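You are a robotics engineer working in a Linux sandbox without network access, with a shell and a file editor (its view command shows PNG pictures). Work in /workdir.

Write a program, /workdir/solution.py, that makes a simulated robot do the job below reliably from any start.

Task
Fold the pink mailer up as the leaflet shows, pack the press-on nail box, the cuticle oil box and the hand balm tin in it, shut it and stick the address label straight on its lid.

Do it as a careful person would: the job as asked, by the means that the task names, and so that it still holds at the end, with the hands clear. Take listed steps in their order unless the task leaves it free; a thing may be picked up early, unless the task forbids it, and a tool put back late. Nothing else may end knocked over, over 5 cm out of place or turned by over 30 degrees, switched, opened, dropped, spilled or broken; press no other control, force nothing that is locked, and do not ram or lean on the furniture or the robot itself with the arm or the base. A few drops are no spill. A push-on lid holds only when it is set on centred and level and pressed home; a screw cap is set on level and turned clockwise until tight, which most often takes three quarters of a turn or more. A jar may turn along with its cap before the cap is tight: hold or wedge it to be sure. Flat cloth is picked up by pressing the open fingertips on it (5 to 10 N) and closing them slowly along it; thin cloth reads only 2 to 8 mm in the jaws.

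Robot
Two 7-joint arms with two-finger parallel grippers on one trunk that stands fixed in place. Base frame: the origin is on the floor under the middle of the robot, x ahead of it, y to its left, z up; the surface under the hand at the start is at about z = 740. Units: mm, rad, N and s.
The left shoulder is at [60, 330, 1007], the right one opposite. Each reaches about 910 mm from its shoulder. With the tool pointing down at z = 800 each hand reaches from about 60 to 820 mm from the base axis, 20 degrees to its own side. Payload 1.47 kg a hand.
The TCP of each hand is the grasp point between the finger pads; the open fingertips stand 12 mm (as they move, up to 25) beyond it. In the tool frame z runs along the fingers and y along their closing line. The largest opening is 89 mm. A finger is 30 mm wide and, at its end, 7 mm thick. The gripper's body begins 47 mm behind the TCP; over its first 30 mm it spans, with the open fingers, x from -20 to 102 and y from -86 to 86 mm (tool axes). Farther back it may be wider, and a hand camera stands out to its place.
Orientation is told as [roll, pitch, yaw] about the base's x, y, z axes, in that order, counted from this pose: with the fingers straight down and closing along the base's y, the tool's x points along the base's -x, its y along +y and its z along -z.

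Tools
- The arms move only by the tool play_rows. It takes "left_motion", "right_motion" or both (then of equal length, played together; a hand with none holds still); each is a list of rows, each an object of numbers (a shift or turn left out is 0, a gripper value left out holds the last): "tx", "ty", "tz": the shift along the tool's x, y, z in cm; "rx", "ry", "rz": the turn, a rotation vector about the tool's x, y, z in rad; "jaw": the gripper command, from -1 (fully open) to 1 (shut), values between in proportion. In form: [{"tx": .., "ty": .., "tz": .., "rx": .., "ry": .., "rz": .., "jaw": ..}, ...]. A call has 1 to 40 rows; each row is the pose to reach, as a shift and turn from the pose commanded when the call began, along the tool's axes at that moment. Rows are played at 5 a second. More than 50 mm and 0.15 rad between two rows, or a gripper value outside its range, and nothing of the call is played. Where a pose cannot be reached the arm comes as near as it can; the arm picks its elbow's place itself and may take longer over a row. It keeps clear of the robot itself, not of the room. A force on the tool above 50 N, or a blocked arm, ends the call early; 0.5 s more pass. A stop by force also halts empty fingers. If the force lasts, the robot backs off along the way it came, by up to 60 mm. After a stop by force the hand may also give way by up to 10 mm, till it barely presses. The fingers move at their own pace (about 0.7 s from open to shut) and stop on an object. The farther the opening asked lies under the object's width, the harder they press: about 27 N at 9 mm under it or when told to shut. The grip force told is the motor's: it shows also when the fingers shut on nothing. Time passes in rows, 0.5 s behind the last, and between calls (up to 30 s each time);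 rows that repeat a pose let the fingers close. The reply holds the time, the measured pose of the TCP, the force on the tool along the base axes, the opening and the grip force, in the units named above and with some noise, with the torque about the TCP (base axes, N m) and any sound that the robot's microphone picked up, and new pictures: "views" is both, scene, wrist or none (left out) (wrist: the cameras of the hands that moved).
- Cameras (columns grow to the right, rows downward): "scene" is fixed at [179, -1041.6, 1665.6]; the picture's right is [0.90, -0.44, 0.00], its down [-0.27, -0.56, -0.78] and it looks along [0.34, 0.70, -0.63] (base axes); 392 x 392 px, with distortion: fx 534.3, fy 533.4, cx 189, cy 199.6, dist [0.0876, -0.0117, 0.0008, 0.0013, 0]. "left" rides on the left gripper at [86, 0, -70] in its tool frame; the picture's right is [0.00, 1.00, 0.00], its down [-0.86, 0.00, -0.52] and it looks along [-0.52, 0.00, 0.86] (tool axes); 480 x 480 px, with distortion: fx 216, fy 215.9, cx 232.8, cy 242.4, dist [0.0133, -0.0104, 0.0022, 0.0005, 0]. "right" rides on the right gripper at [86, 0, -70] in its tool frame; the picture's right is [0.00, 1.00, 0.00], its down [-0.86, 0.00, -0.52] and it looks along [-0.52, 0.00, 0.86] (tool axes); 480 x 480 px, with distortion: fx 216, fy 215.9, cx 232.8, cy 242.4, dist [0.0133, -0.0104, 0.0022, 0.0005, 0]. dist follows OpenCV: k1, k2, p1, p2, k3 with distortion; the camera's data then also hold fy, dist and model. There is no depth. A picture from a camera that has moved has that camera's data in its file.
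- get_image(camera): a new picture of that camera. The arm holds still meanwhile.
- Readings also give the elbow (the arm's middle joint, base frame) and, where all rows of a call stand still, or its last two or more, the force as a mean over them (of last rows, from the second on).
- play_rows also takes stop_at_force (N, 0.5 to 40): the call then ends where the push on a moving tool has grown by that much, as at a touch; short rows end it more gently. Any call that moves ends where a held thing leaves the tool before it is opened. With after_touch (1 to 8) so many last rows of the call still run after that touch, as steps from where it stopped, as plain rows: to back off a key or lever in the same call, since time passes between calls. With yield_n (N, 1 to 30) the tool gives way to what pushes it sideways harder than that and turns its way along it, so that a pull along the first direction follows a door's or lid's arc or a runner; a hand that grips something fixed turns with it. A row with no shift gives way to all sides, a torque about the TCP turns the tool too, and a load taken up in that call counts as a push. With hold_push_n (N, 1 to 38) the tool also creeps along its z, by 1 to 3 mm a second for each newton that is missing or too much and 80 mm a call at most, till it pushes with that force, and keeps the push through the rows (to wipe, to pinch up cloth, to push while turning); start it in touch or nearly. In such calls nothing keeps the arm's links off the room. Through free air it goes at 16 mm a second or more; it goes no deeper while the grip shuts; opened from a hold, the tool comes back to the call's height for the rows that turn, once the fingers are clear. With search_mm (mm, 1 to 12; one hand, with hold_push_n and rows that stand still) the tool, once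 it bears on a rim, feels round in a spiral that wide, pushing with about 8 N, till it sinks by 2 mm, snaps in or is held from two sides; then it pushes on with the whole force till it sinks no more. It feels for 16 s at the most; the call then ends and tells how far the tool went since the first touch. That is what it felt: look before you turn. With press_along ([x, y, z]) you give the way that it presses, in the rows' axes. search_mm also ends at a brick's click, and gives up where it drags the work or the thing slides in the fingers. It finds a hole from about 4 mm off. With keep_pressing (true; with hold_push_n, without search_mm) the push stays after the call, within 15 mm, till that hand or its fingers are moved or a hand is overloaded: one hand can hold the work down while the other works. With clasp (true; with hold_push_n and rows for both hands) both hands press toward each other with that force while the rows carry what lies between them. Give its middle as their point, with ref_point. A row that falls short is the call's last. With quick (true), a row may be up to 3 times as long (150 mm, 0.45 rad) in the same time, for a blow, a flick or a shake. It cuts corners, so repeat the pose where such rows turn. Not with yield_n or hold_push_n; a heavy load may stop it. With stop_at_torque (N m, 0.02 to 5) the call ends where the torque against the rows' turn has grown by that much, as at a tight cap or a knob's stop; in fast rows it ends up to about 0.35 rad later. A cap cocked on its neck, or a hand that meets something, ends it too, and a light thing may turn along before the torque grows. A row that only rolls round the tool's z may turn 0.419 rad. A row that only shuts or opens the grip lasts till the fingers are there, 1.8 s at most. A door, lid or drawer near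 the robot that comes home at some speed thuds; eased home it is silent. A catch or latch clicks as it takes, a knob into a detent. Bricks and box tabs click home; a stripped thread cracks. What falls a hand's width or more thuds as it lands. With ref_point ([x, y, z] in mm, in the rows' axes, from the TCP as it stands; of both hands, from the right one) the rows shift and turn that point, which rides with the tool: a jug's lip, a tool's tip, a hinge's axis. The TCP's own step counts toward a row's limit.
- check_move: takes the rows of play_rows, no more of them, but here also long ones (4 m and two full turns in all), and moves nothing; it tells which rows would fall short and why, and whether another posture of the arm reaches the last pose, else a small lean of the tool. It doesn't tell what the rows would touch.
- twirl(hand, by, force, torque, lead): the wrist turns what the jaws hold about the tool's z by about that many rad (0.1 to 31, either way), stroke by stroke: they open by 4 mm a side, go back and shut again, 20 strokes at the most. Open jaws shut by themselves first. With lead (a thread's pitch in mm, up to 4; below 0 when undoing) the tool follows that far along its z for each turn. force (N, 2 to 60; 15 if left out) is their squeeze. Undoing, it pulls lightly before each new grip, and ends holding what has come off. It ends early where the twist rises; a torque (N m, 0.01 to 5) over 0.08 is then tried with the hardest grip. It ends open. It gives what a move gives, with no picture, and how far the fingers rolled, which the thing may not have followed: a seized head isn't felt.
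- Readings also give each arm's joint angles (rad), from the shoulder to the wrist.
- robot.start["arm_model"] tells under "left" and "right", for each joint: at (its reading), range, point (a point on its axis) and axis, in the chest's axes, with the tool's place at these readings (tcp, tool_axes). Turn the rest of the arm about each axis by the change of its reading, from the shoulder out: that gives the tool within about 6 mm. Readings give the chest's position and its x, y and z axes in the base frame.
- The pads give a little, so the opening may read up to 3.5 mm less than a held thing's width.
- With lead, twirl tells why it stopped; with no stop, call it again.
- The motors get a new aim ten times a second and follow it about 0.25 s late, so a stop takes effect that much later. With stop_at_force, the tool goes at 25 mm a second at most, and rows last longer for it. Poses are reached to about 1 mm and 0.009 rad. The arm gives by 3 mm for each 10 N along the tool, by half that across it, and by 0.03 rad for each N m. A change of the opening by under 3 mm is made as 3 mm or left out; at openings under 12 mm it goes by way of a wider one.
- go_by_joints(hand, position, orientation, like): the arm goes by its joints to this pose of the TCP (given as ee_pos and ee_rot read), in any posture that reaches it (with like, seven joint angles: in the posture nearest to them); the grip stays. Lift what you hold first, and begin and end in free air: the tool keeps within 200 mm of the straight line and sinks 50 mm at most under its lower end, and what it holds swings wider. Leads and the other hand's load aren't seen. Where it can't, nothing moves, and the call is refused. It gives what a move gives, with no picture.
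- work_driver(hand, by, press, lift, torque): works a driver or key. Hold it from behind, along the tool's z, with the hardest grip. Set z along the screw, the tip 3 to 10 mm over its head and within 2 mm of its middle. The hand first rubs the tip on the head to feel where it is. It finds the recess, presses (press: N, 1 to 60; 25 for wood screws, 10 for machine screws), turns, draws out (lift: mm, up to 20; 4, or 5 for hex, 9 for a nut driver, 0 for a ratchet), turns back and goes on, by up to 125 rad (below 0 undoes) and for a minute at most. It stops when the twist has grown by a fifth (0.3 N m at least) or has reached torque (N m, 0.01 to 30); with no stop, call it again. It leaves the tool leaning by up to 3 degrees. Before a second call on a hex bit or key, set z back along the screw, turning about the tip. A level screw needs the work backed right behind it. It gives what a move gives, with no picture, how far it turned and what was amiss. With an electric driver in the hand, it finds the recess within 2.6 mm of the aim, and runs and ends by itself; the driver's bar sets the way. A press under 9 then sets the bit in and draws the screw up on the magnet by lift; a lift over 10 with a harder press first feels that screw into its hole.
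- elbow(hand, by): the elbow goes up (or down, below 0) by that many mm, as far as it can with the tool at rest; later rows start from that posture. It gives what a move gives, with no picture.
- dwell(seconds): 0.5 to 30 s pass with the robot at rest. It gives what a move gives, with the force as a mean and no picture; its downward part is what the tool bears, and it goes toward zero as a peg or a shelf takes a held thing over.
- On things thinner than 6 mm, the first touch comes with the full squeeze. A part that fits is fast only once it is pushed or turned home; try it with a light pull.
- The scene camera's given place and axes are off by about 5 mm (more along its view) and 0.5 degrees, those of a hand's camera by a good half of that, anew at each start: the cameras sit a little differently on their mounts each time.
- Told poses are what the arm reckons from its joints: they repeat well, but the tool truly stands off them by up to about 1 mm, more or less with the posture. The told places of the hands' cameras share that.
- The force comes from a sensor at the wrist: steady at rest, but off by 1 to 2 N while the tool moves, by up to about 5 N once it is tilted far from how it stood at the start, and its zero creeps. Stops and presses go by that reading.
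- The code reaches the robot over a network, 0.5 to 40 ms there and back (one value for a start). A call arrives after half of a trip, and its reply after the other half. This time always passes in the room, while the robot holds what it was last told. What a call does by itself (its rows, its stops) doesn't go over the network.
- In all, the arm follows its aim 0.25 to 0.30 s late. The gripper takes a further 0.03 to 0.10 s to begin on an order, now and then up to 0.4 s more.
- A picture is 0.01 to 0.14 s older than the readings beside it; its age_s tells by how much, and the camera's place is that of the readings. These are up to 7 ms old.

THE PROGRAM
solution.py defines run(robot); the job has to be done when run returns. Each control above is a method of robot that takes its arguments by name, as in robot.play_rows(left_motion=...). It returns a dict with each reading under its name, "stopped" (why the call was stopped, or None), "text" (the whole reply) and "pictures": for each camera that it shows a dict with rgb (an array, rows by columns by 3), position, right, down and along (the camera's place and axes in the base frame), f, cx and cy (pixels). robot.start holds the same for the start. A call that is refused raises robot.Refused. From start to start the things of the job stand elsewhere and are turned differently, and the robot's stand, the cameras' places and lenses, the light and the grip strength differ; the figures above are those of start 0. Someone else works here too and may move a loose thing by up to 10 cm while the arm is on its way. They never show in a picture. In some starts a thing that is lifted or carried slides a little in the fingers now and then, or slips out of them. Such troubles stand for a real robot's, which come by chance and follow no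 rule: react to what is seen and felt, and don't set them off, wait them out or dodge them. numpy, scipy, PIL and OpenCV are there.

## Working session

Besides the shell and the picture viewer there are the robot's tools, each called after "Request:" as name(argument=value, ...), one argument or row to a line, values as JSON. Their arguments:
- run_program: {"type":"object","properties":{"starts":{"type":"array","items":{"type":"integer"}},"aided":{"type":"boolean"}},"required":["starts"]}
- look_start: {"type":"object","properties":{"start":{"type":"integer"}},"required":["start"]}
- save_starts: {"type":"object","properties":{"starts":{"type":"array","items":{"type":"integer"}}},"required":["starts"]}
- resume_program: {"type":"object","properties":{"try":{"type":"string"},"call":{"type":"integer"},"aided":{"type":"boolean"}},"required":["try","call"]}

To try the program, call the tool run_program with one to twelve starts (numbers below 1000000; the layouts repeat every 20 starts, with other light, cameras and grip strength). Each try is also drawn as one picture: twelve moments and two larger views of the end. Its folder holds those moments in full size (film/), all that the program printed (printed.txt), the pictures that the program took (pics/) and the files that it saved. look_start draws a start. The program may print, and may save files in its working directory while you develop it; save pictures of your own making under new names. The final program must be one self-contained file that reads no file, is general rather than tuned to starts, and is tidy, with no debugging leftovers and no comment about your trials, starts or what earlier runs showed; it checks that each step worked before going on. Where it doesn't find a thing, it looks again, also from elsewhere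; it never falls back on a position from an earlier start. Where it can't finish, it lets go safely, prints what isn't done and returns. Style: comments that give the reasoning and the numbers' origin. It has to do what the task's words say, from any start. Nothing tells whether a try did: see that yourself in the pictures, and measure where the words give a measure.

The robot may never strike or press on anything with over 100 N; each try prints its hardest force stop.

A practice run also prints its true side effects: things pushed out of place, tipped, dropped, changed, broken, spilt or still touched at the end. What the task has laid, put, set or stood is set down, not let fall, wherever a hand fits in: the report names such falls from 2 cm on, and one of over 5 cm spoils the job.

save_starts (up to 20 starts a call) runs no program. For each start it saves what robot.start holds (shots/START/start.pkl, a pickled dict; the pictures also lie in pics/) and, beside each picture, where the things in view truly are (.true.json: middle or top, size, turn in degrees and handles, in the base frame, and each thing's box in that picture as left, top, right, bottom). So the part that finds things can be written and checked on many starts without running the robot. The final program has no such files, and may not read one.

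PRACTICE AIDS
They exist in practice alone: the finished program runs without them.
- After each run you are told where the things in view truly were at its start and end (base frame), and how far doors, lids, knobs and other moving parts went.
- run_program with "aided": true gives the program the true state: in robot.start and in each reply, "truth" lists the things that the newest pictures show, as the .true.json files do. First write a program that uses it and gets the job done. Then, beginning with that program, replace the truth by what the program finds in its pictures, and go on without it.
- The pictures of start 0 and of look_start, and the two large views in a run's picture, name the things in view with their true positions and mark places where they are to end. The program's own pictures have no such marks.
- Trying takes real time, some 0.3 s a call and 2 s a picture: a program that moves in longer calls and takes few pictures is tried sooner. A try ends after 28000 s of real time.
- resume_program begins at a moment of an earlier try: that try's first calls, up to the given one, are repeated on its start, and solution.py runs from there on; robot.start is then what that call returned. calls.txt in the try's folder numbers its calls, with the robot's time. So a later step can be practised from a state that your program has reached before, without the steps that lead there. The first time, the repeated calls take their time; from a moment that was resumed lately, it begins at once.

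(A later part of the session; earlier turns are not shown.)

Request:
run_program(
  starts=[21,23,33,36,39,27,30,24],
  aided=true,
)

```text
start 21: the program ran to its end; ended at 290 s after 183 calls; force stops 0; side effects: none; picture: runs/066_start21/film.png
truly, at the start (base frame, mm): pink mailer middle [591.0, -167.0, 741.0], turned -109.0 degrees; press-on nail box middle [573.0, 176.0, 748.0], turned 54.0 degrees; pink mailer inside top [595.0, -168.0, 743.0], turned -109.0 degrees; cuticle oil box middle [668.0, 158.0, 750.0], turned -67.0 degrees; hand balm tin middle [765.0, 102.0, 749.0], turned -95.0 degrees; address label middle [614.0, -435.0, 815.0], turned -96.0 degrees; pink mailer right front ear middle [469.0, -252.0, 741.0], turned to -0.0 degrees (shut 90.0, open 0.0); pink mailer front wall middle [508.0, -137.0, 741.0], turned to 0.0 degrees (shut 90.0, open 0.0); pink mailer right outer wall middle [549.0, -287.0, 741.0], turned to -0.0 degrees (shut 90.0, open 0.0); pink mailer right wall top middle [538.0, -318.0, 741.0], turned to 0.0 degrees (shut 90.0, open 0.0); pink mailer right inner wall middle [527.0, -349.0, 741.0], turned to 0.0 degrees (shut 90.0, open 0.0); pink mailer right back ear middle [634.0, -310.0, 741.0], turned to 0.0 degrees (shut 90.0, open 0.0); pink mailer left front ear middle [549.0, -23.0, 741.0], turned to -0.0 degrees (shut 90.0, open 0.0); pink mailer back wall middle [675.0, -196.0, 741.0], turned to -0.0 degrees (shut 90.0, open 0.0); pink mailer left outer wall middle [634.0, -46.0, 741.0], turned to -0.0 degrees (shut 90.0, open 0.0); label feeder middle [664.0, -440.0, 777.0], turned -96.0 degrees
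truly, at the end (base frame, mm): pink mailer middle [495.0, -133.0, 741.0], turned -90.0 degrees; press-on nail box middle [582.0, 185.0, 748.0], turned 59.0 degrees; pink mailer inside top [499.0, -133.0, 743.0], turned -90.0 degrees; cuticle oil box middle [668.0, 158.0, 750.0], turned -67.0 degrees; hand balm tin middle [765.0, 102.0, 749.0], turned -95.0 degrees; address label middle [614.0, -435.0, 815.0], turned -96.0 degrees; pink mailer left wall top middle [495.0, 3.0, 791.0], turned to 34.8 degrees (shut 90.0, open 0.0); pink mailer left inner wall middle [495.0, -23.0, 806.0], turned to 69.0 degrees (shut 90.0, open 0.0); pink mailer right lid wing middle [593.0, -241.0, 853.0], turned to 0.4 degrees (shut 90.0, open 0.0); pink mailer left lid wing middle [593.0, -23.0, 852.0], turned to -1.5 degrees (shut 90.0, open 0.0); pink mailer right inner wall middle [496.0, -326.0, 743.0], turned to 0.1 degrees (shut 90.0, open 0.0); pink mailer right wall top middle [496.0, -293.0, 742.0], turned to 0.3 degrees (shut 90.0, open 0.0); pink mailer left outer wall middle [495.0, -15.0, 764.0], turned to 50.6 degrees (shut 90.0, open 0.0); pink mailer right front ear middle [434.0, -229.0, 780.0], turned to 86.7 degrees (shut 90.0, open 0.0); pink mailer left front ear middle [434.0, -36.0, 780.0], turned to 85.7 degrees (shut 90.0, open 0.0); pink mailer right back ear middle [541.0, -232.0, 777.0], turned to 79.6 degrees (shut 90.0, open 0.0)
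truly, parts that move: pink mailer right front ear turns from 90 (shut) to 0 (open) degrees: -0 at the start, -0 to 133.3 on the way, 86.7 at the end; pink mailer front wall turns from 90 (shut) to 0 (open) degrees: 0 at the start, -18 to 93.8 on the way, 43.5 at the end; pink mailer right outer wall turns from 90 (shut) to 0 (open) degrees: -0 at the start, -0 to 0.9 on the way, 0.8 at the end; pink mailer right wall top turns from 90 (shut) to 0 (open) degrees: 0 at the start, 0 to 0.3 on the way, 0.3 at the end; pink mailer right inner wall turns from 90 (shut) to 0 (open) degrees: 0 at the start, 0 to 0.1 on the way, 0.1 at the end; pink mailer right back ear turns from 90 (shut) to 0 (open) degrees: 0 at the start, 0 to 91.1 on the way, 79.6 at the end; pink mailer left front ear turns from 90 (shut) to 0 (open) degrees: -0 at the start, -0 to 89.9 on the way, 85.7 at the end; pink mailer back wall turns from 90 (shut) to 0 (open) degrees: -0 at the start, -0.6 to 137.6 on the way, 68.4 at the end
TROUBLE in 5 call 131
Could not roll the left side wall: the left wall did not lock.
TROUBLE in 3 call 149
Could not fold the right ears in: the front wall does not stand up.
TROUBLE in 3 call 165
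Could not fold the right ears in: the mailer does not look as it should.
TROUBLE in 3 call 177
Could not fold the right ears in: the front wall does not stand up.
Not done: fold the right ears in, fold the left ears in, roll the left side wall, roll the right side wall, set the tray in place, pack the goods, fold the lid's flaps, shut the lid, lay the label on, press the label down.
END

start 23: the program ran to its end; ended at 244 s after 163 calls; force stops 1, the hardest at 69 N; side effects: none; picture: runs/066_start23/film.png
truly, at the start (base frame, mm): pink mailer middle [553.0, 10.0, 741.0], turned -81.0 degrees; press-on nail box middle [516.0, 360.0, 748.0], turned -118.0 degrees; pink mailer inside top [557.0, 11.0, 743.0], turned -81.0 degrees; cuticle oil box middle [615.0, 373.0, 750.0], turned -75.0 degrees; hand balm tin middle [713.0, 283.0, 749.0], turned -83.0 degrees; address label middle [553.0, -314.0, 815.0], turned -61.0 degrees; pink mailer right front ear middle [486.0, -123.0, 741.0], turned to -0.0 degrees (shut 90.0, open 0.0); pink mailer front wall middle [466.0, -3.0, 741.0], turned to 0.0 degrees (shut 90.0, open 0.0); pink mailer right outer wall middle [573.0, -116.0, 741.0], turned to -0.0 degrees (shut 90.0, open 0.0); pink mailer right wall top middle [578.0, -148.0, 741.0], turned to 0.0 degrees (shut 90.0, open 0.0); pink mailer right inner wall middle [583.0, -180.0, 741.0], turned to 0.0 degrees (shut 90.0, open 0.0); pink mailer left front ear middle [448.0, 116.0, 741.0], turned to -0.0 degrees (shut 90.0, open 0.0); pink mailer right back ear middle [658.0, -96.0, 741.0], turned to 0.0 degrees (shut 90.0, open 0.0); pink mailer back wall middle [640.0, 24.0, 741.0], turned to -0.0 degrees (shut 90.0, open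 0.0); pink mailer left outer wall middle [533.0, 137.0, 741.0], turned to -0.0 degrees (shut 90.0, open 0.0); label feeder middle [598.0, -290.0, 777.0], turned -61.0 degrees
truly, at the end (base frame, mm): pink mailer middle [365.0, 20.0, 741.0], turned -107.0 degrees; press-on nail box middle [516.0, 360.0, 748.0], turned -118.0 degrees; pink mailer inside top [369.0, 19.0, 743.0], turned -107.0 degrees; cuticle oil box middle [615.0, 373.0, 750.0], turned -75.0 degrees; hand balm tin middle [713.0, 283.0, 749.0], turned -83.0 degrees; pink mailer left lid wing middle [498.0, 93.0, 837.0], turned to -0.8 degrees (shut 90.0, open 0.0); pink mailer left inner wall middle [422.0, 205.0, 742.0], turned to -0.0 degrees (shut 90.0, open 0.0); pink mailer right lid wing middle [434.0, -115.0, 837.0], turned to -0.6 degrees (shut 90.0, open 0.0); pink mailer right inner wall middle [308.0, -164.0, 743.0], turned to -0.0 degrees (shut 90.0, open 0.0); pink mailer left wall top middle [412.0, 174.0, 742.0], turned to -0.0 degrees (shut 90.0, open 0.0); pink mailer left front ear middle [333.0, 132.0, 780.0], turned to 84.2 degrees (shut 90.0, open 0.0); pink mailer right wall top middle [318.0, -134.0, 742.0], turned to -0.1 degrees (shut 90.0, open 0.0); pink mailer right front ear middle [276.0, -54.0, 780.0], turned to 85.8 degrees (shut 90.0, open 0.0); pink mailer left back ear middle [459.0, 103.0, 777.0], turned to 63.6 degrees (shut 90.0, open 0.0); pink mailer left outer wall middle [403.0, 143.0, 742.0], turned to 0.5 degrees (shut 90.0, open 0.0); pink mailer right back ear middle [397.0, -95.0, 779.0], turned to 78.3 degrees (shut 90.0, open 0.0)
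truly, parts that move: pink mailer right front ear turns from 90 (shut) to 0 (open) degrees: -0 at the start, -0 to 129 on the way, 85.8 at the end; pink mailer front wall turns from 90 (shut) to 0 (open) degrees: 0 at the start, -17.7 to 94.1 on the way, 40.4 at the end; pink mailer right outer wall turns from 90 (shut) to 0 (open) degrees: -0 at the start, -0 to 1 on the way, 0.7 at the end; pink mailer right wall top turns from 90 (shut) to 0 (open) degrees: 0 at the start, -0.1 to 0 on the way, -0.1 at the end; pink mailer right inner wall turns from 90 (shut) to 0 (open) degrees: 0 at the start, 0 to 0 on the way, -0 at the end; pink mailer left front ear turns from 90 (shut) to 0 (open) degrees: -0 at the start, -0 to 101.8 on the way, 84.2 at the end; pink mailer right back ear turns from 90 (shut) to 0 (open) degrees: 0 at the start, -0.2 to 79.2 on the way, 78.3 at the end; pink mailer back wall turns from 90 (shut) to 0 (open) degrees: -0 at the start, -0.3 to 114.3 on the way, 38.9 at the end
TROUBLE in 5 call 110
Could not roll the left side wall: a move was stopped: stopped in row 2 (right hand): the force on the tool passed its limit at 69 N (the readings are from after the stop); the commanded pose is now the measured one.
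Could not fold the right ears in: the mailer does not look as it should.
TROUBLE in 3 call 143
Could not fold the right ears in: the front wall could not be gripped.
TROUBLE in 3 call 157
Could not fold the right ears in: the front wall does not stand up.
Not done: fold the right ears in, fold the left ears in, roll the left side wall, roll the right side wall, set the tray in place, pack the goods, fold the lid's flaps, shut the lid, lay the label on, press the label down.
END

start 33: the program ran to its end; ended at 295 s after 173 calls; force stops 0; side effects: none; picture: runs/066_start33/film.png
truly, at the start (base frame, mm): pink mailer middle [567.0, 63.0, 741.0], turned -85.0 degrees; press-on nail box middle [496.0, 374.0, 748.0], turned 151.0 degrees; pink mailer inside top [571.0, 63.0, 743.0], turned -85.0 degrees; cuticle oil box middle [612.0, 409.0, 750.0], turned -74.0 degrees; hand balm tin middle [716.0, 350.0, 749.0], turned -83.0 degrees; address label middle [544.0, -252.0, 815.0], turned -71.0 degrees; pink mailer right front ear middle [491.0, -66.0, 741.0], turned to -0.0 degrees (shut 90.0, open 0.0); pink mailer front wall middle [479.0, 55.0, 741.0], turned to 0.0 degrees (shut 90.0, open 0.0); pink mailer right outer wall middle [578.0, -65.0, 741.0], turned to -0.0 degrees (shut 90.0, open 0.0); pink mailer right wall top middle [581.0, -97.0, 741.0], turned to 0.0 degrees (shut 90.0, open 0.0); pink mailer right inner wall middle [584.0, -130.0, 741.0], turned to 0.0 degrees (shut 90.0, open 0.0); label feeder middle [592.0, -236.0, 777.0], turned -71.0 degrees; pink mailer left inner wall middle [550.0, 255.0, 741.0], turned to 0.0 degrees (shut 90.0, open 0.0); pink mailer right back ear middle [664.0, -50.0, 741.0],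 turned to 0.0 degrees (shut 90.0, open 0.0); pink mailer left wall top middle [552.0, 223.0, 741.0], turned to 0.0 degrees (shut 90.0, open 0.0); pink mailer left front ear middle [469.0, 176.0, 741.0], turned to -0.0 degrees (shut 90.0, open 0.0)
truly, at the end (base frame, mm): pink mailer middle [452.0, 41.0, 741.0], turned -89.0 degrees; press-on nail box middle [497.0, 379.0, 748.0], turned 156.0 degrees; pink mailer inside top [456.0, 41.0, 743.0], turned -89.0 degrees; cuticle oil box middle [612.0, 409.0, 750.0], turned -74.0 degrees; hand balm tin middle [716.0, 350.0, 749.0], turned -83.0 degrees; address label middle [544.0, -252.0, 815.0], turned -71.0 degrees; pink mailer left inner wall middle [451.0, 152.0, 807.0], turned to 65.7 degrees (shut 90.0, open 0.0); pink mailer left wall top middle [451.0, 177.0, 791.0], turned to 35.7 degrees (shut 90.0, open 0.0); pink mailer left front ear middle [388.0, 139.0, 780.0], turned to 81.6 degrees (shut 90.0, open 0.0); pink mailer right inner wall middle [455.0, -152.0, 742.0], turned to 0.0 degrees (shut 90.0, open 0.0); pink mailer left lid wing middle [549.0, 151.0, 852.0], turned to 1.3 degrees (shut 90.0, open 0.0); pink mailer left outer wall middle [451.0, 158.0, 764.0], turned to 50.4 degrees (shut 90.0, open 0.0); pink mailer right front ear middle [391.0, -58.0, 780.0], turned to 83.1 degrees (shut 90.0, open 0.0); pink mailer right lid wing middle [553.0, -67.0, 852.0], turned to -0.5 degrees (shut 90.0, open 0.0); pink mailer right wall top middle [454.0, -120.0, 742.0], turned to 0.0 degrees (shut 90.0, open 0.0); pink mailer left back ear middle [497.0, 140.0, 777.0], turned to 81.7 degrees (shut 90.0, open 0.0)
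truly, parts that move: pink mailer right front ear turns from 90 (shut) to 0 (open) degrees: -0 at the start, -0 to 92.6 on the way, 83.1 at the end; pink mailer front wall turns from 90 (shut) to 0 (open) degrees: 0 at the start, -17.7 to 92.3 on the way, 41.4 at the end; pink mailer right outer wall turns from 90 (shut) to 0 (open) degrees: -0 at the start, -0 to 0.7 on the way, 0.4 at the end; pink mailer right wall top turns from 90 (shut) to 0 (open) degrees: 0 at the start, 0 to 0 on the way, 0 at the end; pink mailer right inner wall turns from 90 (shut) to 0 (open) degrees: 0 at the start, 0 to 0 on the way, 0 at the end; pink mailer left inner wall turns from 90 (shut) to 0 (open) degrees: 0 at the start, 0 to 118 on the way, 65.7 at the end; pink mailer right back ear turns from 90 (shut) to 0 (open) degrees: 0 at the start, 0 to 90.8 on the way, 82.4 at the end; pink mailer left wall top turns from 90 (shut) to 0 (open) degrees: 0 at the start, 0 to 66.6 on the way, 35.7 at the end
TROUBLE in 5 call 131
Could not roll the left side wall: the left wall did not lock.
Could not fold the right ears in: the mailer does not look as it should.
Could not fold the right ears in: the mailer does not look as it should.
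Could not fold the right ears in: the mailer does not look as it should.
Not done: fold the right ears in, fold the left ears in, roll the left side wall, roll the right side wall, set the tray in place, pack the goods, fold the lid's flaps, shut the lid, lay the label on, press the label down.
END

start 36: the program ran to its end; ended at 273 s after 173 calls; force stops 0; side effects: none; picture: runs/066_start36/film.png
truly, at the start (base frame, mm): pink mailer middle [496.0, 41.0, 741.0], turned -95.0 degrees; press-on nail box middle [462.0, 344.0, 748.0], turned 173.0 degrees; pink mailer inside top [500.0, 40.0, 743.0], turned -95.0 degrees; cuticle oil box middle [575.0, 414.0, 750.0], turned -143.0 degrees; hand balm tin middle [626.0, 315.0, 749.0], turned -91.0 degrees; address label middle [517.0, -253.0, 815.0], turned -77.0 degrees; pink mailer right outer wall middle [483.0, -87.0, 741.0], turned to -0.0 degrees (shut 90.0, open 0.0); pink mailer right front ear middle [397.0, -71.0, 741.0], turned to -0.0 degrees (shut 90.0, open 0.0); pink mailer right wall top middle [480.0, -119.0, 741.0], turned to 0.0 degrees (shut 90.0, open 0.0); pink mailer front wall middle [408.0, 49.0, 741.0], turned to 0.0 degrees (shut 90.0, open 0.0); pink mailer right inner wall middle [477.0, -151.0, 741.0], turned to 0.0 degrees (shut 90.0, open 0.0); pink mailer right back ear middle [571.0, -88.0, 741.0], turned to 0.0 degrees (shut 90.0, open 0.0); pink mailer back wall middle [584.0, 32.0, 741.0], turned to -0.0 degrees (shut 90.0, open 0.0); label feeder middle [567.0, -242.0, 777.0], turned -77.0 degrees; pink mailer right lid wing middle [661.0, -84.0, 741.0], turned to 0.0 degrees (shut 90.0, open 0.0); pink mailer left outer wall middle [508.0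, 168.0, 741.0], turned to -0.0 degrees (shut 90.0, open 0.0)
truly, at the end (base frame, mm): pink mailer middle [400.0, -78.0, 741.0], turned -91.0 degrees; press-on nail box middle [463.0, 345.0, 748.0], turned 174.0 degrees; pink mailer inside top [404.0, -78.0, 743.0], turned -91.0 degrees; cuticle oil box middle [575.0, 414.0, 750.0], turned -143.0 degrees; hand balm tin middle [626.0, 315.0, 749.0], turned -91.0 degrees; address label middle [517.0, -253.0, 815.0], turned -77.0 degrees; pink mailer left lid wing middle [471.0, 30.0, 858.0], turned to 0.2 degrees (shut 90.0, open 0.0); pink mailer right lid wing middle [468.0, -187.0, 859.0], turned to 1.0 degrees (shut 90.0, open 0.0); pink mailer left wall top middle [401.0, 17.0, 801.0], turned to 76.3 degrees (shut 90.0, open 0.0); pink mailer right inner wall middle [397.0, -271.0, 743.0], turned to 0.0 degrees (shut 90.0, open 0.0); pink mailer left outer wall middle [401.0, 21.0, 771.0], turned to 89.7 degrees (shut 90.0, open 0.0); pink mailer left front ear middle [364.0, 18.0, 773.0], turned to 89.8 degrees (shut 90.0, open 0.0); pink mailer left inner wall middle [401.0, 14.0, 773.0], turned to 102.9 degrees (shut 90.0, open 0.0); pink mailer right wall top middle [398.0, -239.0, 742.0], turned to 0.1 degrees (shut 90.0, open 0.0); pink mailer left back ear middle [437.0, 17.0, 773.0], turned to 89.6 degrees (shut 90.0, open 0.0); pink mailer right front ear middle [362.0, -174.0, 773.0], turned to 85.9 degrees (shut 90.0, open 0.0)
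truly, parts that move: pink mailer right outer wall turns from 90 (shut) to 0 (open) degrees: -0 at the start, -0 to 0.9 on the way, 0.8 at the end; pink mailer right front ear turns from 90 (shut) to 0 (open) degrees: -0 at the start, -0 to 91.3 on the way, 85.9 at the end; pink mailer right wall top turns from 90 (shut) to 0 (open) degrees: 0 at the start, 0 to 0.1 on the way, 0.1 at the end; pink mailer front wall turns from 90 (shut) to 0 (open) degrees: 0 at the start, -21 to 92.3 on the way, 83 at the end; pink mailer right inner wall turns from 90 (shut) to 0 (open) degrees: 0 at the start, 0 to 0 on the way, 0 at the end; pink mailer right back ear turns from 90 (shut) to 0 (open) degrees: 0 at the start, 0 to 91.3 on the way, 82.4 at the end; pink mailer back wall turns from 90 (shut) to 0 (open) degrees: -0 at the start, -0.2 to 115.3 on the way, 83.2 at the end; pink mailer right lid wing turns from 90 (shut) to 0 (open) degrees: 0 at the start, 0 to 1 on the way, 1 at the end
TROUBLE in 5 call 131
Could not roll the left side wall: the left wall did not lock.
Could not fold the right ears in: the mailer does not look as it should.
Could not fold the right ears in: the mailer does not look as it should.
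Could not fold the right ears in: the mailer does not look as it should.
Not done: fold the right ears in, fold the left ears in, roll the left side wall, roll the right side wall, set the tray in place, pack the goods, fold the lid's flaps, shut the lid, lay the label on, press the label down.
END

start 39: the program ran to its end; ended at 242 s after 164 calls; force stops 0; side effects: none; picture: runs/066_start39/film.png
truly, at the start (base frame, mm): pink mailer middle [507.0, -167.0, 741.0], turned -57.0 degrees; press-on nail box middle [450.0, 178.0, 748.0], turned 115.0 degrees; pink mailer inside top [510.0, -165.0, 743.0], turned -57.0 degrees; cuticle oil box middle [555.0, 235.0, 750.0], turned 9.0 degrees; hand balm tin middle [639.0, 122.0, 749.0], turned -96.0 degrees; address label middle [482.0, -437.0, 815.0], turned -100.0 degrees; label feeder middle [533.0, -446.0, 777.0], turned -100.0 degrees; pink mailer right inner wall middle [612.0, -329.0, 741.0], turned to 0.0 degrees (shut 90.0, open 0.0); pink mailer right front ear middle [500.0, -316.0, 741.0], turned to -0.0 degrees (shut 90.0, open 0.0); pink mailer right wall top middle [595.0, -302.0, 741.0], turned to 0.0 degrees (shut 90.0, open 0.0); pink mailer right outer wall middle [577.0, -275.0, 741.0], turned to -0.0 degrees (shut 90.0, open 0.0); pink mailer right back ear middle [646.0, -221.0, 741.0], turned to 0.0 degrees (shut 90.0, open 0.0); pink mailer front wall middle [433.0, -216.0, 741.0], turned to 0.0 degrees (shut 90.0, open 0.0); pink mailer back wall middle [581.0, -119.0, 741.0], turned to -0.0 degrees (shut 90.0, open 0.0); pink mailer right lid wing middle [714.0, -162.0, 741.0], turned to 0.0 degrees (shut 90.0, open 0.0); pink mailer left inner wall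 middle [401.0, -6.0, 741.0], turned to 0.0 degrees (shut 90.0, open 0.0)
truly, at the end (base frame, mm): pink mailer middle [401.0, -70.0, 742.0], turned -146.0 degrees; press-on nail box middle [446.0, 196.0, 748.0], turned 115.0 degrees; pink mailer inside top [404.0, -73.0, 743.0], turned -146.0 degrees; cuticle oil box middle [555.0, 235.0, 750.0], turned 9.0 degrees; hand balm tin middle [639.0, 122.0, 749.0], turned -96.0 degrees; address label middle [482.0, -437.0, 815.0], turned -100.0 degrees; pink mailer right lid wing middle [366.0, -213.0, 852.0], turned to 0.5 degrees (shut 90.0, open 0.0); pink mailer left lid wing middle [547.0, -91.0, 852.0], turned to -1.0 degrees (shut 90.0, open 0.0); pink mailer left inner wall middle [561.0, 38.0, 742.0], turned to 0.5 degrees (shut 90.0, open 0.0); pink mailer right inner wall middle [241.0, -178.0, 741.0], turned to -0.2 degrees (shut 90.0, open 0.0); pink mailer right wall top middle [268.0, -160.0, 741.0], turned to -0.2 degrees (shut 90.0, open 0.0); pink mailer left wall top middle [535.0, 20.0, 742.0], turned to 0.4 degrees (shut 90.0, open 0.0); pink mailer right front ear middle [280.0, -64.0, 777.0], turned to 85.5 degrees (shut 90.0, open 0.0); pink mailer left front ear middle [442.0, 45.0, 777.0], turned to 82.9 degrees (shut 90.0, open 0.0); pink mailer right back ear middle [345.0, -164.0, 778.0], turned to 80.8 degrees (shut 90.0, open 0.0); pink mailer left back ear middle [509.0, -53.0, 778.0], turned to 81.6 degrees (shut 90.0, open 0.0)
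truly, parts that move: pink mailer right inner wall turns from 90 (shut) to 0 (open) degrees: 0 at the start, -0.2 to 0 on the way, -0.2 at the end; pink mailer right front ear turns from 90 (shut) to 0 (open) degrees: -0 at the start, -0 to 85.9 on the way, 85.5 at the end; pink mailer right wall top turns from 90 (shut) to 0 (open) degrees: 0 at the start, -0.2 to 0 on the way, -0.2 at the end; pink mailer right outer wall turns from 90 (shut) to 0 (open) degrees: -0 at the start, -0 to 0.8 on the way, -0 at the end; pink mailer right back ear turns from 90 (shut) to 0 (open) degrees: 0 at the start, 0 to 81.2 on the way, 80.8 at the end; pink mailer front wall turns from 90 (shut) to 0 (open) degrees: 0 at the start, -20.1 to 92.3 on the way, 26.6 at the end; pink mailer back wall turns from 90 (shut) to 0 (open) degrees: -0 at the start, -0 to 114.7 on the way, 66.9 at the end; pink mailer right lid wing turns from 90 (shut) to 0 (open) degrees: 0 at the start, 0 to 0.5 on the way, 0.5 at the end
TROUBLE in 5 call 112
Could not roll the left side wall: the right ears could not be gripped.
TROUBLE in 3 call 132
Could not fold the right ears in: the front wall could not be gripped.
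TROUBLE in 3 call 146
Could not fold the right ears in: the front wall does not stand up.
TROUBLE in 3 call 158
Could not fold the right ears in: the front wall does not stand up.
Not done: fold the right ears in, fold the left ears in, roll the left side wall, roll the right side wall, set the tray in place, pack the goods, fold the lid's flaps, shut the lid, lay the label on, press the label down.
END

start 27: the program ran to its end; ended at 581 s after 327 calls; force stops 0; side effects: none; picture: runs/066_start27/film.png
truly, at the start (base frame, mm): pink mailer middle [506.0, 24.0, 741.0], turned -70.0 degrees; press-on nail box middle [443.0, 340.0, 748.0], turned -18.0 degrees; pink mailer inside top [510.0, 26.0, 743.0], turned -70.0 degrees; cuticle oil box middle [549.0, 312.0, 750.0], turned 112.0 degrees; hand balm tin middle [639.0, 301.0, 749.0], turned -82.0 degrees; address label middle [531.0, -294.0, 815.0], turned -85.0 degrees; pink mailer right front ear middle [466.0, -120.0, 741.0], turned to -0.0 degrees (shut 90.0, open 0.0); pink mailer front wall middle [423.0, -6.0, 741.0], turned to 0.0 degrees (shut 90.0, open 0.0); pink mailer right outer wall middle [551.0, -96.0, 741.0], turned to -0.0 degrees (shut 90.0, open 0.0); pink mailer left inner wall middle [439.0, 205.0, 741.0], turned to 0.0 degrees (shut 90.0, open 0.0); pink mailer right wall top middle [562.0, -127.0, 741.0], turned to 0.0 degrees (shut 90.0, open 0.0); pink mailer left wall top middle [450.0, 175.0, 741.0], turned to 0.0 degrees (shut 90.0, open 0.0); pink mailer right inner wall middle [573.0, -157.0, 741.0], turned to 0.0 degrees (shut 90.0, open 0.0); pink mailer left outer wall middle [461.0, 144.0, 741.0], turned to -0.0 degrees (shut 90.0, open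 0.0); pink mailer left back ear middle [546.0, 168.0, 741.0], turned to 0.0 degrees (shut 90.0, open 0.0); pink mailer left front ear middle [382.0, 107.0, 741.0], turned to -0.0 degrees (shut 90.0, open 0.0)
truly, at the end (base frame, mm): pink mailer middle [461.0, -36.0, 741.0], turned -93.0 degrees; address label middle [460.0, -58.0, 800.0], turned -93.0 degrees; pink mailer right wall top middle [456.0, -131.0, 801.0], turned to 80.9 degrees (shut 90.0, open 0.0); pink mailer left wall top middle [467.0, 59.0, 801.0], turned to 80.1 degrees (shut 90.0, open 0.0); pink mailer left outer wall middle [467.0, 62.0, 771.0], turned to 89.6 degrees (shut 90.0, open 0.0); pink mailer right outer wall middle [455.0, -135.0, 771.0], turned to 89.6 degrees (shut 90.0, open 0.0); pink mailer left inner wall middle [467.0, 55.0, 773.0], turned to 99.1 degrees (shut 90.0, open 0.0); pink mailer right inner wall middle [456.0, -128.0, 773.0], turned to 98.4 degrees (shut 90.0, open 0.0); pink mailer left lid wing middle [467.0, 50.0, 776.0], turned to 91.5 degrees (shut 90.0, open 0.0); pink mailer right lid wing middle [457.0, -118.0, 777.0], turned to 103.2 degrees (shut 90.0, open 0.0); label feeder middle [582.0, -290.0, 777.0], turned -85.0 degrees; pink mailer lid middle [462.0, -36.0, 798.0], turned to 91.5 degrees (shut 90.0, open 0.0); pink mailer front wall middle [402.0, -33.0, 771.0], turned to 89.4 degrees (shut 90.0, open 0.0); pink mailer tuck flap middle [405.0, -33.0, 770.0], turned to 88.1 degrees (shut 90.0, open 0.0); pink mailer back wall middle [520.0, -40.0, 771.0], turned to 90.9 degrees (shut 90.0, open 0.0)
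truly, parts that move: pink mailer right front ear turns from 90 (shut) to 0 (open) degrees: -0 at the start, -0 to 91.7 on the way, 89.5 at the end; pink mailer front wall turns from 90 (shut) to 0 (open) degrees: 0 at the start, -18.7 to 92.7 on the way, 89.4 at the end; pink mailer right outer wall turns from 90 (shut) to 0 (open) degrees: -0 at the start, -0 to 90.3 on the way, 89.6 at the end; pink mailer left inner wall turns from 90 (shut) to 0 (open) degrees: 0 at the start, 0 to 110.5 on the way, 99.1 at the end; pink mailer right wall top turns from 90 (shut) to 0 (open) degrees: 0 at the start, 0 to 98.9 on the way, 80.9 at the end; pink mailer left wall top turns from 90 (shut) to 0 (open) degrees: 0 at the start, 0 to 93.8 on the way, 80.1 at the end; pink mailer right inner wall turns from 90 (shut) to 0 (open) degrees: 0 at the start, 0 to 109.9 on the way, 98.4 at the end; pink mailer left outer wall turns from 90 (shut) to 0 (open) degrees: -0 at the start, -1.8 to 90.3 on the way, 89.6 at the end
END

start 30: the program ran to its end; ended at 276 s after 173 calls; force stops 0; side effects: none; picture: runs/066_start30/film.png
truly, at the start (base frame, mm): pink mailer middle [592.0, -117.0, 741.0], turned -112.0 degrees; press-on nail box middle [588.0, 176.0, 748.0], turned -103.0 degrees; pink mailer inside top [596.0, -119.0, 743.0], turned -112.0 degrees; cuticle oil box middle [664.0, 184.0, 750.0], turned -82.0 degrees; hand balm tin middle [737.0, 144.0, 749.0], turned -86.0 degrees; address label middle [656.0, -427.0, 815.0], turned -103.0 degrees; pink mailer right front ear middle [466.0, -197.0, 741.0], turned to -0.0 degrees (shut 90.0, open 0.0); pink mailer right wall top middle [532.0, -266.0, 741.0], turned to 0.0 degrees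 (shut 90.0, open 0.0); pink mailer right inner wall middle [520.0, -296.0, 741.0], turned to 0.0 degrees (shut 90.0, open 0.0); pink mailer right outer wall middle [544.0, -236.0, 741.0], turned to -0.0 degrees (shut 90.0, open 0.0); pink mailer front wall middle [510.0, -84.0, 741.0], turned to 0.0 degrees (shut 90.0, open 0.0); pink mailer right back ear middle [627.0, -262.0, 741.0], turned to 0.0 degrees (shut 90.0, open 0.0); pink mailer left front ear middle [557.0, 28.0, 741.0], turned to -0.0 degrees (shut 90.0, open 0.0); pink mailer back wall middle [674.0, -150.0, 741.0], turned to -0.0 degrees (shut 90.0, open 0.0); pink mailer left inner wall middle [664.0, 62.0, 741.0], turned to 0.0 degrees (shut 90.0, open 0.0); pink mailer left wall top middle [652.0, 32.0, 741.0], turned to 0.0 degrees (shut 90.0, open 0.0)
truly, at the end (base frame, mm): pink mailer middle [505.0, -122.0, 741.0], turned -85.0 degrees; press-on nail box middle [588.0, 176.0, 748.0], turned -103.0 degrees; pink mailer inside top [509.0, -122.0, 743.0], turned -85.0 degrees; cuticle oil box middle [664.0, 184.0, 750.0], turned -82.0 degrees; hand balm tin middle [737.0, 144.0, 749.0], turned -86.0 degrees; address label middle [656.0, -427.0, 815.0], turned -103.0 degrees; pink mailer left lid wing middle [565.0, -8.0, 858.0], turned to -1.4 degrees (shut 90.0, open 0.0); pink mailer right lid wing middle [585.0, -224.0, 859.0], turned to 0.4 degrees (shut 90.0, open 0.0); pink mailer left wall top middle [496.0, -28.0, 802.0], turned to 72.0 degrees (shut 90.0, open 0.0); pink mailer right inner wall middle [523.0, -315.0, 743.0], turned to 0.0 degrees (shut 90.0, open 0.0); pink mailer right wall top middle [520.0, -283.0, 742.0], turned to 0.2 degrees (shut 90.0, open 0.0); pink mailer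 right front ear middle [478.0, -223.0, 773.0], turned to 84.8 degrees (shut 90.0, open 0.0); pink mailer left outer wall middle [496.0, -25.0, 771.0], turned to 89.7 degrees (shut 90.0, open 0.0); pink mailer left front ear middle [460.0, -31.0, 773.0], turned to 89.5 degrees (shut 90.0, open 0.0); pink mailer left inner wall middle [496.0, -31.0, 774.0], turned to 107.0 degrees (shut 90.0, open 0.0); pink mailer left back ear middle [532.0, -24.0, 773.0], turned to 89.5 degrees (shut 90.0, open 0.0)
truly, parts that move: pink mailer right front ear turns from 90 (shut) to 0 (open) degrees: -0 at the start, -0 to 91.1 on the way, 84.8 at the end; pink mailer right wall top turns from 90 (shut) to 0 (open) degrees: 0 at the start, 0 to 0.2 on the way, 0.2 at the end; pink mailer right inner wall turns from 90 (shut) to 0 (open) degrees: 0 at the start, 0 to 0 on the way, 0 at the end; pink mailer right outer wall turns from 90 (shut) to 0 (open) degrees: -0 at the start, -0 to 0.9 on the way, 0.8 at the end; pink mailer front wall turns from 90 (shut) to 0 (open) degrees: 0 at the start, -23.4 to 92.3 on the way, 83 at the end; pink mailer right back ear turns from 90 (shut) to 0 (open) degrees: 0 at the start, 0 to 91.1 on the way, 82.2 at the end; pink mailer left front ear turns from 90 (shut) to 0 (open) degrees: -0 at the start, -0 to 89.8 on the way, 89.5 at the end; pink mailer back wall turns from 90 (shut) to 0 (open) degrees: -0 at the start, -0.8 to 137.8 on the way, 83.1 at the end
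TROUBLE in 5 call 131
Could not roll the left side wall: the left wall did not lock.
Could not fold the right ears in: the mailer does not look as it should.
Could not fold the right ears in: the mailer does not look as it should.
Could not fold the right ears in: the mailer does not look as it should.
Not done: fold the right ears in, fold the left ears in, roll the left side wall, roll the right side wall, set the tray in place, pack the goods, fold the lid's flaps, shut the lid, lay the label on, press the label down.
END

start 24: the program ran to its end; ended at 530 s after 287 calls; force stops 0; side effects: none; picture: runs/066_start24/film.png
truly, at the start (base frame, mm): pink mailer middle [552.0, -115.0, 741.0], turned -78.0 degrees; press-on nail box middle [544.0, 143.0, 748.0], turned 173.0 degrees; pink mailer inside top [555.0, -114.0, 743.0], turned -78.0 degrees; cuticle oil box middle [630.0, 234.0, 750.0], turned -120.0 degrees; hand balm tin middle [706.0, 119.0, 749.0], turned -99.0 degrees; address label middle [558.0, -429.0, 815.0], turned -95.0 degrees; pink mailer right front ear middle [491.0, -251.0, 741.0], turned to -0.0 degrees (shut 90.0, open 0.0); pink mailer front wall middle [465.0, -133.0, 741.0], turned to 0.0 degrees (shut 90.0, open 0.0); pink mailer right outer wall middle [578.0, -240.0, 741.0], turned to -0.0 degrees (shut 90.0, open 0.0); pink mailer left inner wall middle [512.0, 74.0, 741.0], turned to 0.0 degrees (shut 90.0, open 0.0); pink mailer right wall top middle [585.0, -272.0, 741.0], turned to 0.0 degrees (shut 90.0, open 0.0); pink mailer left front ear middle [441.0, -14.0, 741.0], turned to -0.0 degrees (shut 90.0, open 0.0); pink mailer right inner wall middle [591.0, -304.0, 741.0], turned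 to 0.0 degrees (shut 90.0, open 0.0); pink mailer left wall top middle [518.0, 43.0, 741.0], turned to 0.0 degrees (shut 90.0, open 0.0); pink mailer left outer wall middle [525.0, 11.0, 741.0], turned to -0.0 degrees (shut 90.0, open 0.0); pink mailer right back ear middle [662.0, -215.0, 741.0], turned to 0.0 degrees (shut 90.0, open 0.0)
truly, at the end (base frame, mm): pink mailer middle [481.0, -178.0, 741.0], turned -73.0 degrees; address label middle [488.0, -197.0, 800.0], turned -74.0 degrees; label feeder middle [609.0, -434.0, 777.0], turned -95.0 degrees; pink mailer right wall top middle [508.0, -269.0, 801.0], turned to 80.9 degrees (shut 90.0, open 0.0); pink mailer left wall top middle [453.0, -87.0, 801.0], turned to 80.2 degrees (shut 90.0, open 0.0); pink mailer right outer wall middle [509.0, -272.0, 771.0], turned to 89.6 degrees (shut 90.0, open 0.0); pink mailer left outer wall middle [452.0, -83.0, 771.0], turned to 89.6 degrees (shut 90.0, open 0.0); pink mailer right inner wall middle [507.0, -265.0, 773.0], turned to 98.3 degrees (shut 90.0, open 0.0); pink mailer left inner wall middle [454.0, -90.0, 773.0], turned to 99.0 degrees (shut 90.0, open 0.0); pink mailer left lid wing middle [456.0, -95.0, 776.0], turned to 91.2 degrees (shut 90.0, open 0.0); pink mailer right lid wing middle [504.0, -256.0, 777.0], turned to 103.2 degrees (shut 90.0, open 0.0); pink mailer lid middle [481.0, -178.0, 798.0], turned to 91.4 degrees (shut 90.0, open 0.0); pink mailer front wall middle [424.0, -195.0, 771.0], turned to 89.4 degrees (shut 90.0, open 0.0); pink mailer tuck flap middle [427.0, -194.0, 770.0], turned to 88.1 degrees (shut 90.0, open 0.0); pink mailer back wall middle [537.0, -161.0, 771.0], turned to 90.9 degrees (shut 90.0, open 0.0)
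truly, parts that move: pink mailer right front ear turns from 90 (shut) to 0 (open) degrees: -0 at the start, -0 to 91.5 on the way, 89.5 at the end; pink mailer front wall turns from 90 (shut) to 0 (open) degrees: 0 at the start, -22.4 to 92.7 on the way, 89.4 at the end; pink mailer right outer wall turns from 90 (shut) to 0 (open) degrees: -0 at the start, -0.1 to 90.2 on the way, 89.6 at the end; pink mailer left inner wall turns from 90 (shut) to 0 (open) degrees: 0 at the start, 0 to 107 on the way, 99 at the end; pink mailer right wall top turns from 90 (shut) to 0 (open) degrees: 0 at the start, 0 to 99 on the way, 80.9 at the end; pink mailer left front ear turns from 90 (shut) to 0 (open) degrees: -0 at the start, -0 to 89.8 on the way, 89.5 at the end; pink mailer right inner wall turns from 90 (shut) to 0 (open) degrees: 0 at the start, 0 to 108.1 on the way, 98.3 at the end; pink mailer left wall top turns from 90 (shut) to 0 (open) degrees: 0 at the start, 0 to 93.9 on the way, 80.2 at the end
END
```

```bash
cd /workdir; L() { python3 lc.py $1 "$2" $3 | sed -E 's/ q\[[^]]*\]//g' | cut -c1-210; }; for s in 21 36 27; do echo "=== $s"; L 066_$s "==== STEP 5" 29 | grep -v "hover/fly\|hover:"; done
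```

```text
=== 21
==== STEP 5 roll the left side wall call 97
#99 square_walls:988/hover/turn:255 t=189.1 go_by_joints  hand=left position=[475.1866533636236, 101.84443262999625, 950.3215914166286] like=[0.5026252792684026, 0.0, 0.0, 2.032, 0.0, 1.1344640137963142, 2.0734
#100 square_walls:989/fly t=190.5  l4   |l[524 -34 851] F[0 0 1] w60.1/0 T L=6
#101 square_walls:990 t=191.3  l1   |l[523 -34 827] F[0 0 1] w60.1/0
#102 square_walls:991/press t=193.1  l6 push=5 keepFalse  |l[524 -34 823] F[0 0 4] w60.3/0
#103 square_walls:992 t=196.0  l12 push=6  |l[496 -35 819] F[2 0 6] w60.3/0 T LBE=81 LFE=83 (497 -135 742 -90 0)
#104 square_walls:993/press t=198.3  l6 push=14 keepTrue  |l[492 -38 815] F[-5 -1 13] w61.2/4 |r[438 -174 798] F[2 1 0] w3.2/25 T FW=91 LBE=84 LFE=89 (496 -136 742 -90 0)
#105 let_go:836/grip t=199.8  r4   |r[437 -174 799] F[0 0 0] w24.8/0 T FW=92 LBE=83 (496 -136 741 -90 0)
#106 let_go:837 t=200.7  r2   |r[437 -198 864] F[-1 1 0] w24.8/0 T BW=82 L=5
#108 square_walls:995/hover/turn:255 t=207.4 go_by_joints  hand=right position=[478.2426214019038, -368.14563222175036, 950.3215914166286] like=[-1.6617281451065897, 0.6108652381980153, 1.6580627893946132, 2.25
#109 square_walls:996/fly t=208.8  r4   |r[494 -231 855] F[0 0 0] w30.0/0
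#110 square_walls:997 t=209.7  r2   |r[493 -229 774] F[0 1 1] w30.0/0
#111 square_walls:998 t=211.8  r6   |r[494 -230 773] F[0 -4 1] w3.2/25 T LBE=82 LFE=90 RBE=91 RFE=91 (497 -135 742 -90 0)
#112 square_walls:1001 t=212.7  l1  !! stopped in row 1 (left hand): the held thing left the tool |l[493 -24 843] F[0 0 0] w58.8/0 |r[494 -228 773] F[0 0 0] w3.2/25 T LBE=80 LFE=84 RBE=90 RFE=90 (497 -133 742 -
#113 square_walls:1001 t=213.4  l1   |l[492 -27 854] F[0 0 0] w58.8/0 T (496 -133 742 -90 0)
#115 roll_side:1015/inspect/hover/turn:255 t=219.8 go_by_joints  hand=left position=[475.1866533636236, 101.84443262999623, 950.3215914166286] like=[-1.068171047526494, 0.6108652381980153, 1.6580627893946132, 2
#116 roll_side:1015/inspect t=221.5  l2   |l[476 7 950] F[0 0 0] w88.8/0 T (495 -132 742 -90 0)
FIT pink mailer agree 411 like 0.99 [0.99, 1.0] x=494.7 y=-131.5 yaw=-89.4 back=84.6 lid=0.8 front=88.0 ERR [-0.3  0.5  0.6]
#119 roll_side:1024/fly t=223.8  l7   |l[477 148 848] F[0 0 2] w0.0/23 T (495 -133 742 -90 0)
#120 roll_side:1025 t=225.4  l5r5   |l[478 92 767] F[0 0 2] w0.0/23 T LIW=6 LOW=10 LWT=7 (495 -133 743 -90 1)
#121 roll_side:1028 t=233.1  l36   |l[479 -45 782] F[1 -2 1] w28.4/1 T FW=91 LBE=89 LFE=90 LIW=94 LOW=88 LWT=64 (495 -132 742 -90 0)
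#122 roll_side:1031 t=235.2  l8   |l[480 -40 779] F[1 3 2] w9.2/28 T LBE=90 LIW=114 LOW=90 LWT=66 RBE=91 RFE=91 (495 -135 741 -90 0)
#123 roll_side:1039 t=237.5  l4   |l[479 -42 779] F[1 -1 0] w36.4/0 T LBE=89 LIW=101 LOW=89 LWT=58 RBE=90 RFE=90 (495 -132 741 -90 0)
#124 roll_side:1031 t=239.7  l8   |l[478 -37 778] F[0 -2 0] w9.2/28 T LBE=90 LIW=119 LOW=90 LWT=60 RBE=89 RFE=89 (495 -132 742 -90 0)
#125 roll_side:1039 t=241.2  l4   |l[478 -37 779] F[1 -1 0] w36.4/1 T LBE=89 LIW=107 LOW=89 LWT=57
#126 roll_side:1031 t=243.7  l8   |l[478 -37 778] F[0 -1 0] w9.2/28 T LBE=90 LIW=121 LOW=90 LWT=59
=== 36
==== STEP 5 roll the left side wall call 97
#99 square_walls:988/hover/turn:255 t=179.3 go_by_joints  hand=left position=[379.05996738948863, 157.1371584295316, 949.8695050334163] like=[0.4968163859109207, 0.0, 0.0, 2.375, 0.0, 1.1344640137963142, 2.0676
#100 square_walls:989/fly t=180.7  l4   |l[426 21 850] F[1 -1 0] w59.6/0
#101 square_walls:990 t=181.5  l1   |l[426 21 826] F[1 0 0] w59.6/0 T BW=58
#102 square_walls:991/press t=183.2  l6 push=5 keepFalse  |l[427 21 823] F[1 0 4] w60.0/1
#103 square_walls:992 t=186.2  l12 push=6  |l[398 20 819] F[2 0 6] w60.0/1 T LBE=83
#104 square_walls:993/press t=187.9  l6 push=14 keepTrue  |l[399 19 818] F[-1 1 14] w61.2/4 T FW=90 LBE=84 LFE=86
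#105 let_go:836/grip t=189.5  r4   |r[340 -119 799] F[0 0 0] w24.8/0 T FW=92 LBE=85 LLW=-2 (399 -77 741 -90 0)
#106 let_go:837 t=190.6  r2   |r[340 -143 865] F[0 1 0] w24.8/0 T BW=85 L=-3
#108 square_walls:995/hover/turn:255 t=197.3 go_by_joints  hand=right position=[377.6, -310.2, 950.3] like=[-1.5088231921891584, 0.6108652381980153, 1.6580627893946132, 2.566, -0.6108652381980153, 1.25663706143
#109 square_walls:996/fly t=198.7  r4   |r[395 -175 854] F[0 0 0] w30.0/0 T LBE=87 (399 -77 742 -90 0)
#110 square_walls:997 t=199.6  r2   |r[396 -175 774] F[0 0 0] w30.0/0 T (399 -77 741 -90 0)
#111 square_walls:998 t=201.8  r6   |r[395 -173 773] F[0 -1 0] w3.2/23 T RBE=89 RFE=89 (399 -77 742 -90 0)
#112 square_walls:1001 t=202.6  l1  !! stopped in row 1 (left hand): the held thing left the tool |l[396 32 846] F[1 0 0] w59.6/0 T LBE=82 LFE=83 RBE=90 RFE=90 (400 -77 742 -91 0)
#113 square_walls:1001 t=203.3  l1   |l[398 30 858] F[1 0 0] w59.6/0 T (399 -78 742 -90 0)
#115 roll_side:1015/inspect/hover/turn:255 t=209.8 go_by_joints  hand=left position=[379.05996738948863, 157.1371584295316, 949.8695050334163] like=[-1.0739799408839759, 0.6108652381980153, 1.6580627893946132, 
#116 roll_side:1015/inspect t=210.8  l2   |l[379 62 950] F[1 0 0] w88.4/0 T (399 -78 741 -90 0)
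FIT pink mailer agree 435 like 0.99 [0.99, 0.99] x=399.3 y=-79.4 yaw=-90.5 back=86.2 lid=1.4 front=88.0 ERR [ 0.3 -1.4 -0.5]
#119 roll_side:1024/fly t=213.0  l7   |l[387 200 847] F[2 0 0] w0.0/21 T (399 -77 742 -90 0)
#120 roll_side:1025 t=214.6  l5r5   |l[386 144 767] F[2 0 -1] w0.0/22 T LIW=6 LOW=10 LWT=7 (399 -77 743 -90 1)
#121 roll_side:1028 t=222.3  l36   |l[385 7 782] F[1 1 3] w28.8/2 |r[395 -172 774] F[0 -1 3] w3.2/23 T FW=91 LBE=90 LFE=90 LIW=65 LOW=90 LWT=90 RBE=91 RFE=91 (399 -79 741 -90 0)
#122 roll_side:1031 t=224.5  l8   |l[386 11 781] F[-1 5 7] w20.4/20 T LIW=84 LWT=82
#123 roll_side:1039 t=226.9  l4   |l[385 10 778] F[1 -1 0] w35.6/1 T LBE=89 LFE=89 LIW=79 LOW=88 LWT=78 RBE=90 RFE=90 (399 -78 741 -91 0)
#124 roll_side:1031 t=229.1  l8   |l[386 16 778] F[1 3 1] w9.2/26 T LBE=90 LFE=90 LIW=110 LOW=90 LWT=70 RBE=91 RFE=91 (400 -79 741 -91 0)
#125 roll_side:1039 t=230.9  l4   |l[386 15 778] F[1 0 -1] w36.4/0 T LIW=106 LWT=72 RFE=90 (400 -78 741 -91 0)
#126 roll_side:1031 t=233.4  l8   |l[385 16 778] F[0 3 0] w9.2/26 T LWT=74 RFE=91 (400 -79 742 -91 0)
=== 27
==== STEP 5 roll the left side wall call 97
#99 square_walls:988/hover/turn:255 t=182.4 go_by_joints  hand=left position=[397.99860085143507, 155.98278932567467, 950.4337978617818] like=[0.475808022884332, 0.0, 0.0, 2.3490000000000006, 0.0, 1.13446401379
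#100 square_walls:989/fly t=184.5  l4   |l[445 20 852] F[0 0 0] w60.1/0
#101 square_walls:990 t=185.4  l1   |l[445 20 828] F[0 0 0] w60.1/0
#102 square_walls:991/press t=187.2  l6 push=5 keepFalse  |l[446 20 824] F[0 1 4] w60.5/1 T BW=56
#103 square_walls:992 t=190.1  l12 push=6  |l[417 19 819] F[1 1 6] w60.5/2 T FW=90 LBE=84 LFE=84
#104 square_walls:993/press t=191.8  l6 push=14 keepTrue  |l[417 18 817] F[-2 2 13] w61.6/4 T LBE=85 LFE=86
#105 let_go:836/grip t=193.4  r4   |r[359 -120 799] F[0 0 0] w25.0/0 T FW=92 LBE=86 LLW=-2 (418 -80 741 -90 0)
#106 let_go:837 t=195.1  r2   |l[416 18 814] F[-3 1 14] w62.4/4 |r[359 -143 864] F[0 0 0] w25.0/0 T BW=85 LBE=87 L=-2
#108 square_walls:995/hover/turn:255 t=201.6 go_by_joints  hand=right position=[396.7993591858506, -314.0156806925027, 950.4337978617818] like=[-1.523654713991369, 0.6108652381980153, 1.6580627893946132, 2.5120
#109 square_walls:996/fly t=202.9  r4   |r[415 -176 855] F[0 0 0] w30.0/0 T (418 -80 742 -90 0)
#110 square_walls:997 t=203.9  r2   |l[417 18 811] F[-1 0 10] w62.4/2 |r[414 -175 774] F[0 0 0] w30.0/0 T FW=89 LBE=87
#111 square_walls:998 t=206.0  r6   |l[415 18 808] F[-3 0 13] w63.2/3 |r[414 -175 774] F[-2 -3 1] w3.1/25 T FW=90 LBE=89 RBE=91 RFE=91 (418 -80 741 -90 0)
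#112 square_walls:1001 t=206.9  l1  !! stopped in row 1 (left hand): the held thing left the tool |l[415 30 839] F[0 0 0] w59.3/0 T LBE=82 LFE=82 RBE=90 RFE=90 (421 -78 742 -91 0)
#113 square_walls:1001 t=208.4  l1   |l[417 28 856] F[0 0 0] w59.7/0 |r[415 -173 774] F[0 0 1] w3.1/24 T BW=85 (420 -78 742 -91 0)
#115 roll_side:1015/inspect/hover/turn:255 t=214.8 go_by_joints  hand=left position=[397.99860085143507, 155.98278932567467, 950.4337978617818] like=[-1.0949883039105646, 0.6108652381980153, 1.6580627893946132,
#116 roll_side:1015/inspect t=215.9  l2   |l[397 60 951] F[0 0 0] w88.5/0
FIT pink mailer agree 540 like 0.99 [0.99, 1.0] x=419.5 y=-78.4 yaw=-90.6 back=85.9 lid=0.7 front=88.2 ERR [-0.5 -0.4 -0.6]
#119 roll_side:1024/fly t=218.1  l7   |l[407 201 847] F[0 0 0] w0.0/19
#120 roll_side:1025 t=220.4  l5r5   |l[407 145 768] F[0 0 -1] w0.0/20 T LIW=6 LOW=12 LWT=6 (419 -78 743 -90 1)
#121 roll_side:1028 t=228.2  l36   |l[406 7 782] F[0 0 2] w29.6/1 T FW=89 LBE=90 LFE=90 LIW=61 LOW=89 LWT=94 (419 -79 741 -90 0)
#122 roll_side:1031 t=230.3  l8   |l[406 14 781] F[0 6 8] w9.4/28 |r[415 -176 775] F[0 -4 2] w3.1/25 T LIW=110 LOW=90 LWT=70 RBE=92 RFE=92 (420 -81 742 -90 0)
#123 roll_side:1039 t=232.1  l4   |l[406 11 779] F[0 0 0] w36.3/0 |r[414 -174 775] F[0 0 0] w3.1/26 T LIW=104 LWT=76 RBE=90 RFE=90 (419 -79 742 -90 0)
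#124 roll_side:1031 t=234.2  l8   |l[405 16 779] F[0 2 0] w9.4/28 T LWT=77
#125 roll_side:1039 t=235.8  l4   |l[406 16 779] F[0 0 0] w36.3/0 T LIW=102
#126 roll_side:1031 t=238.3  l8   |l[406 16 779] F[0 2 0] w9.4/27 T LWT=78
```

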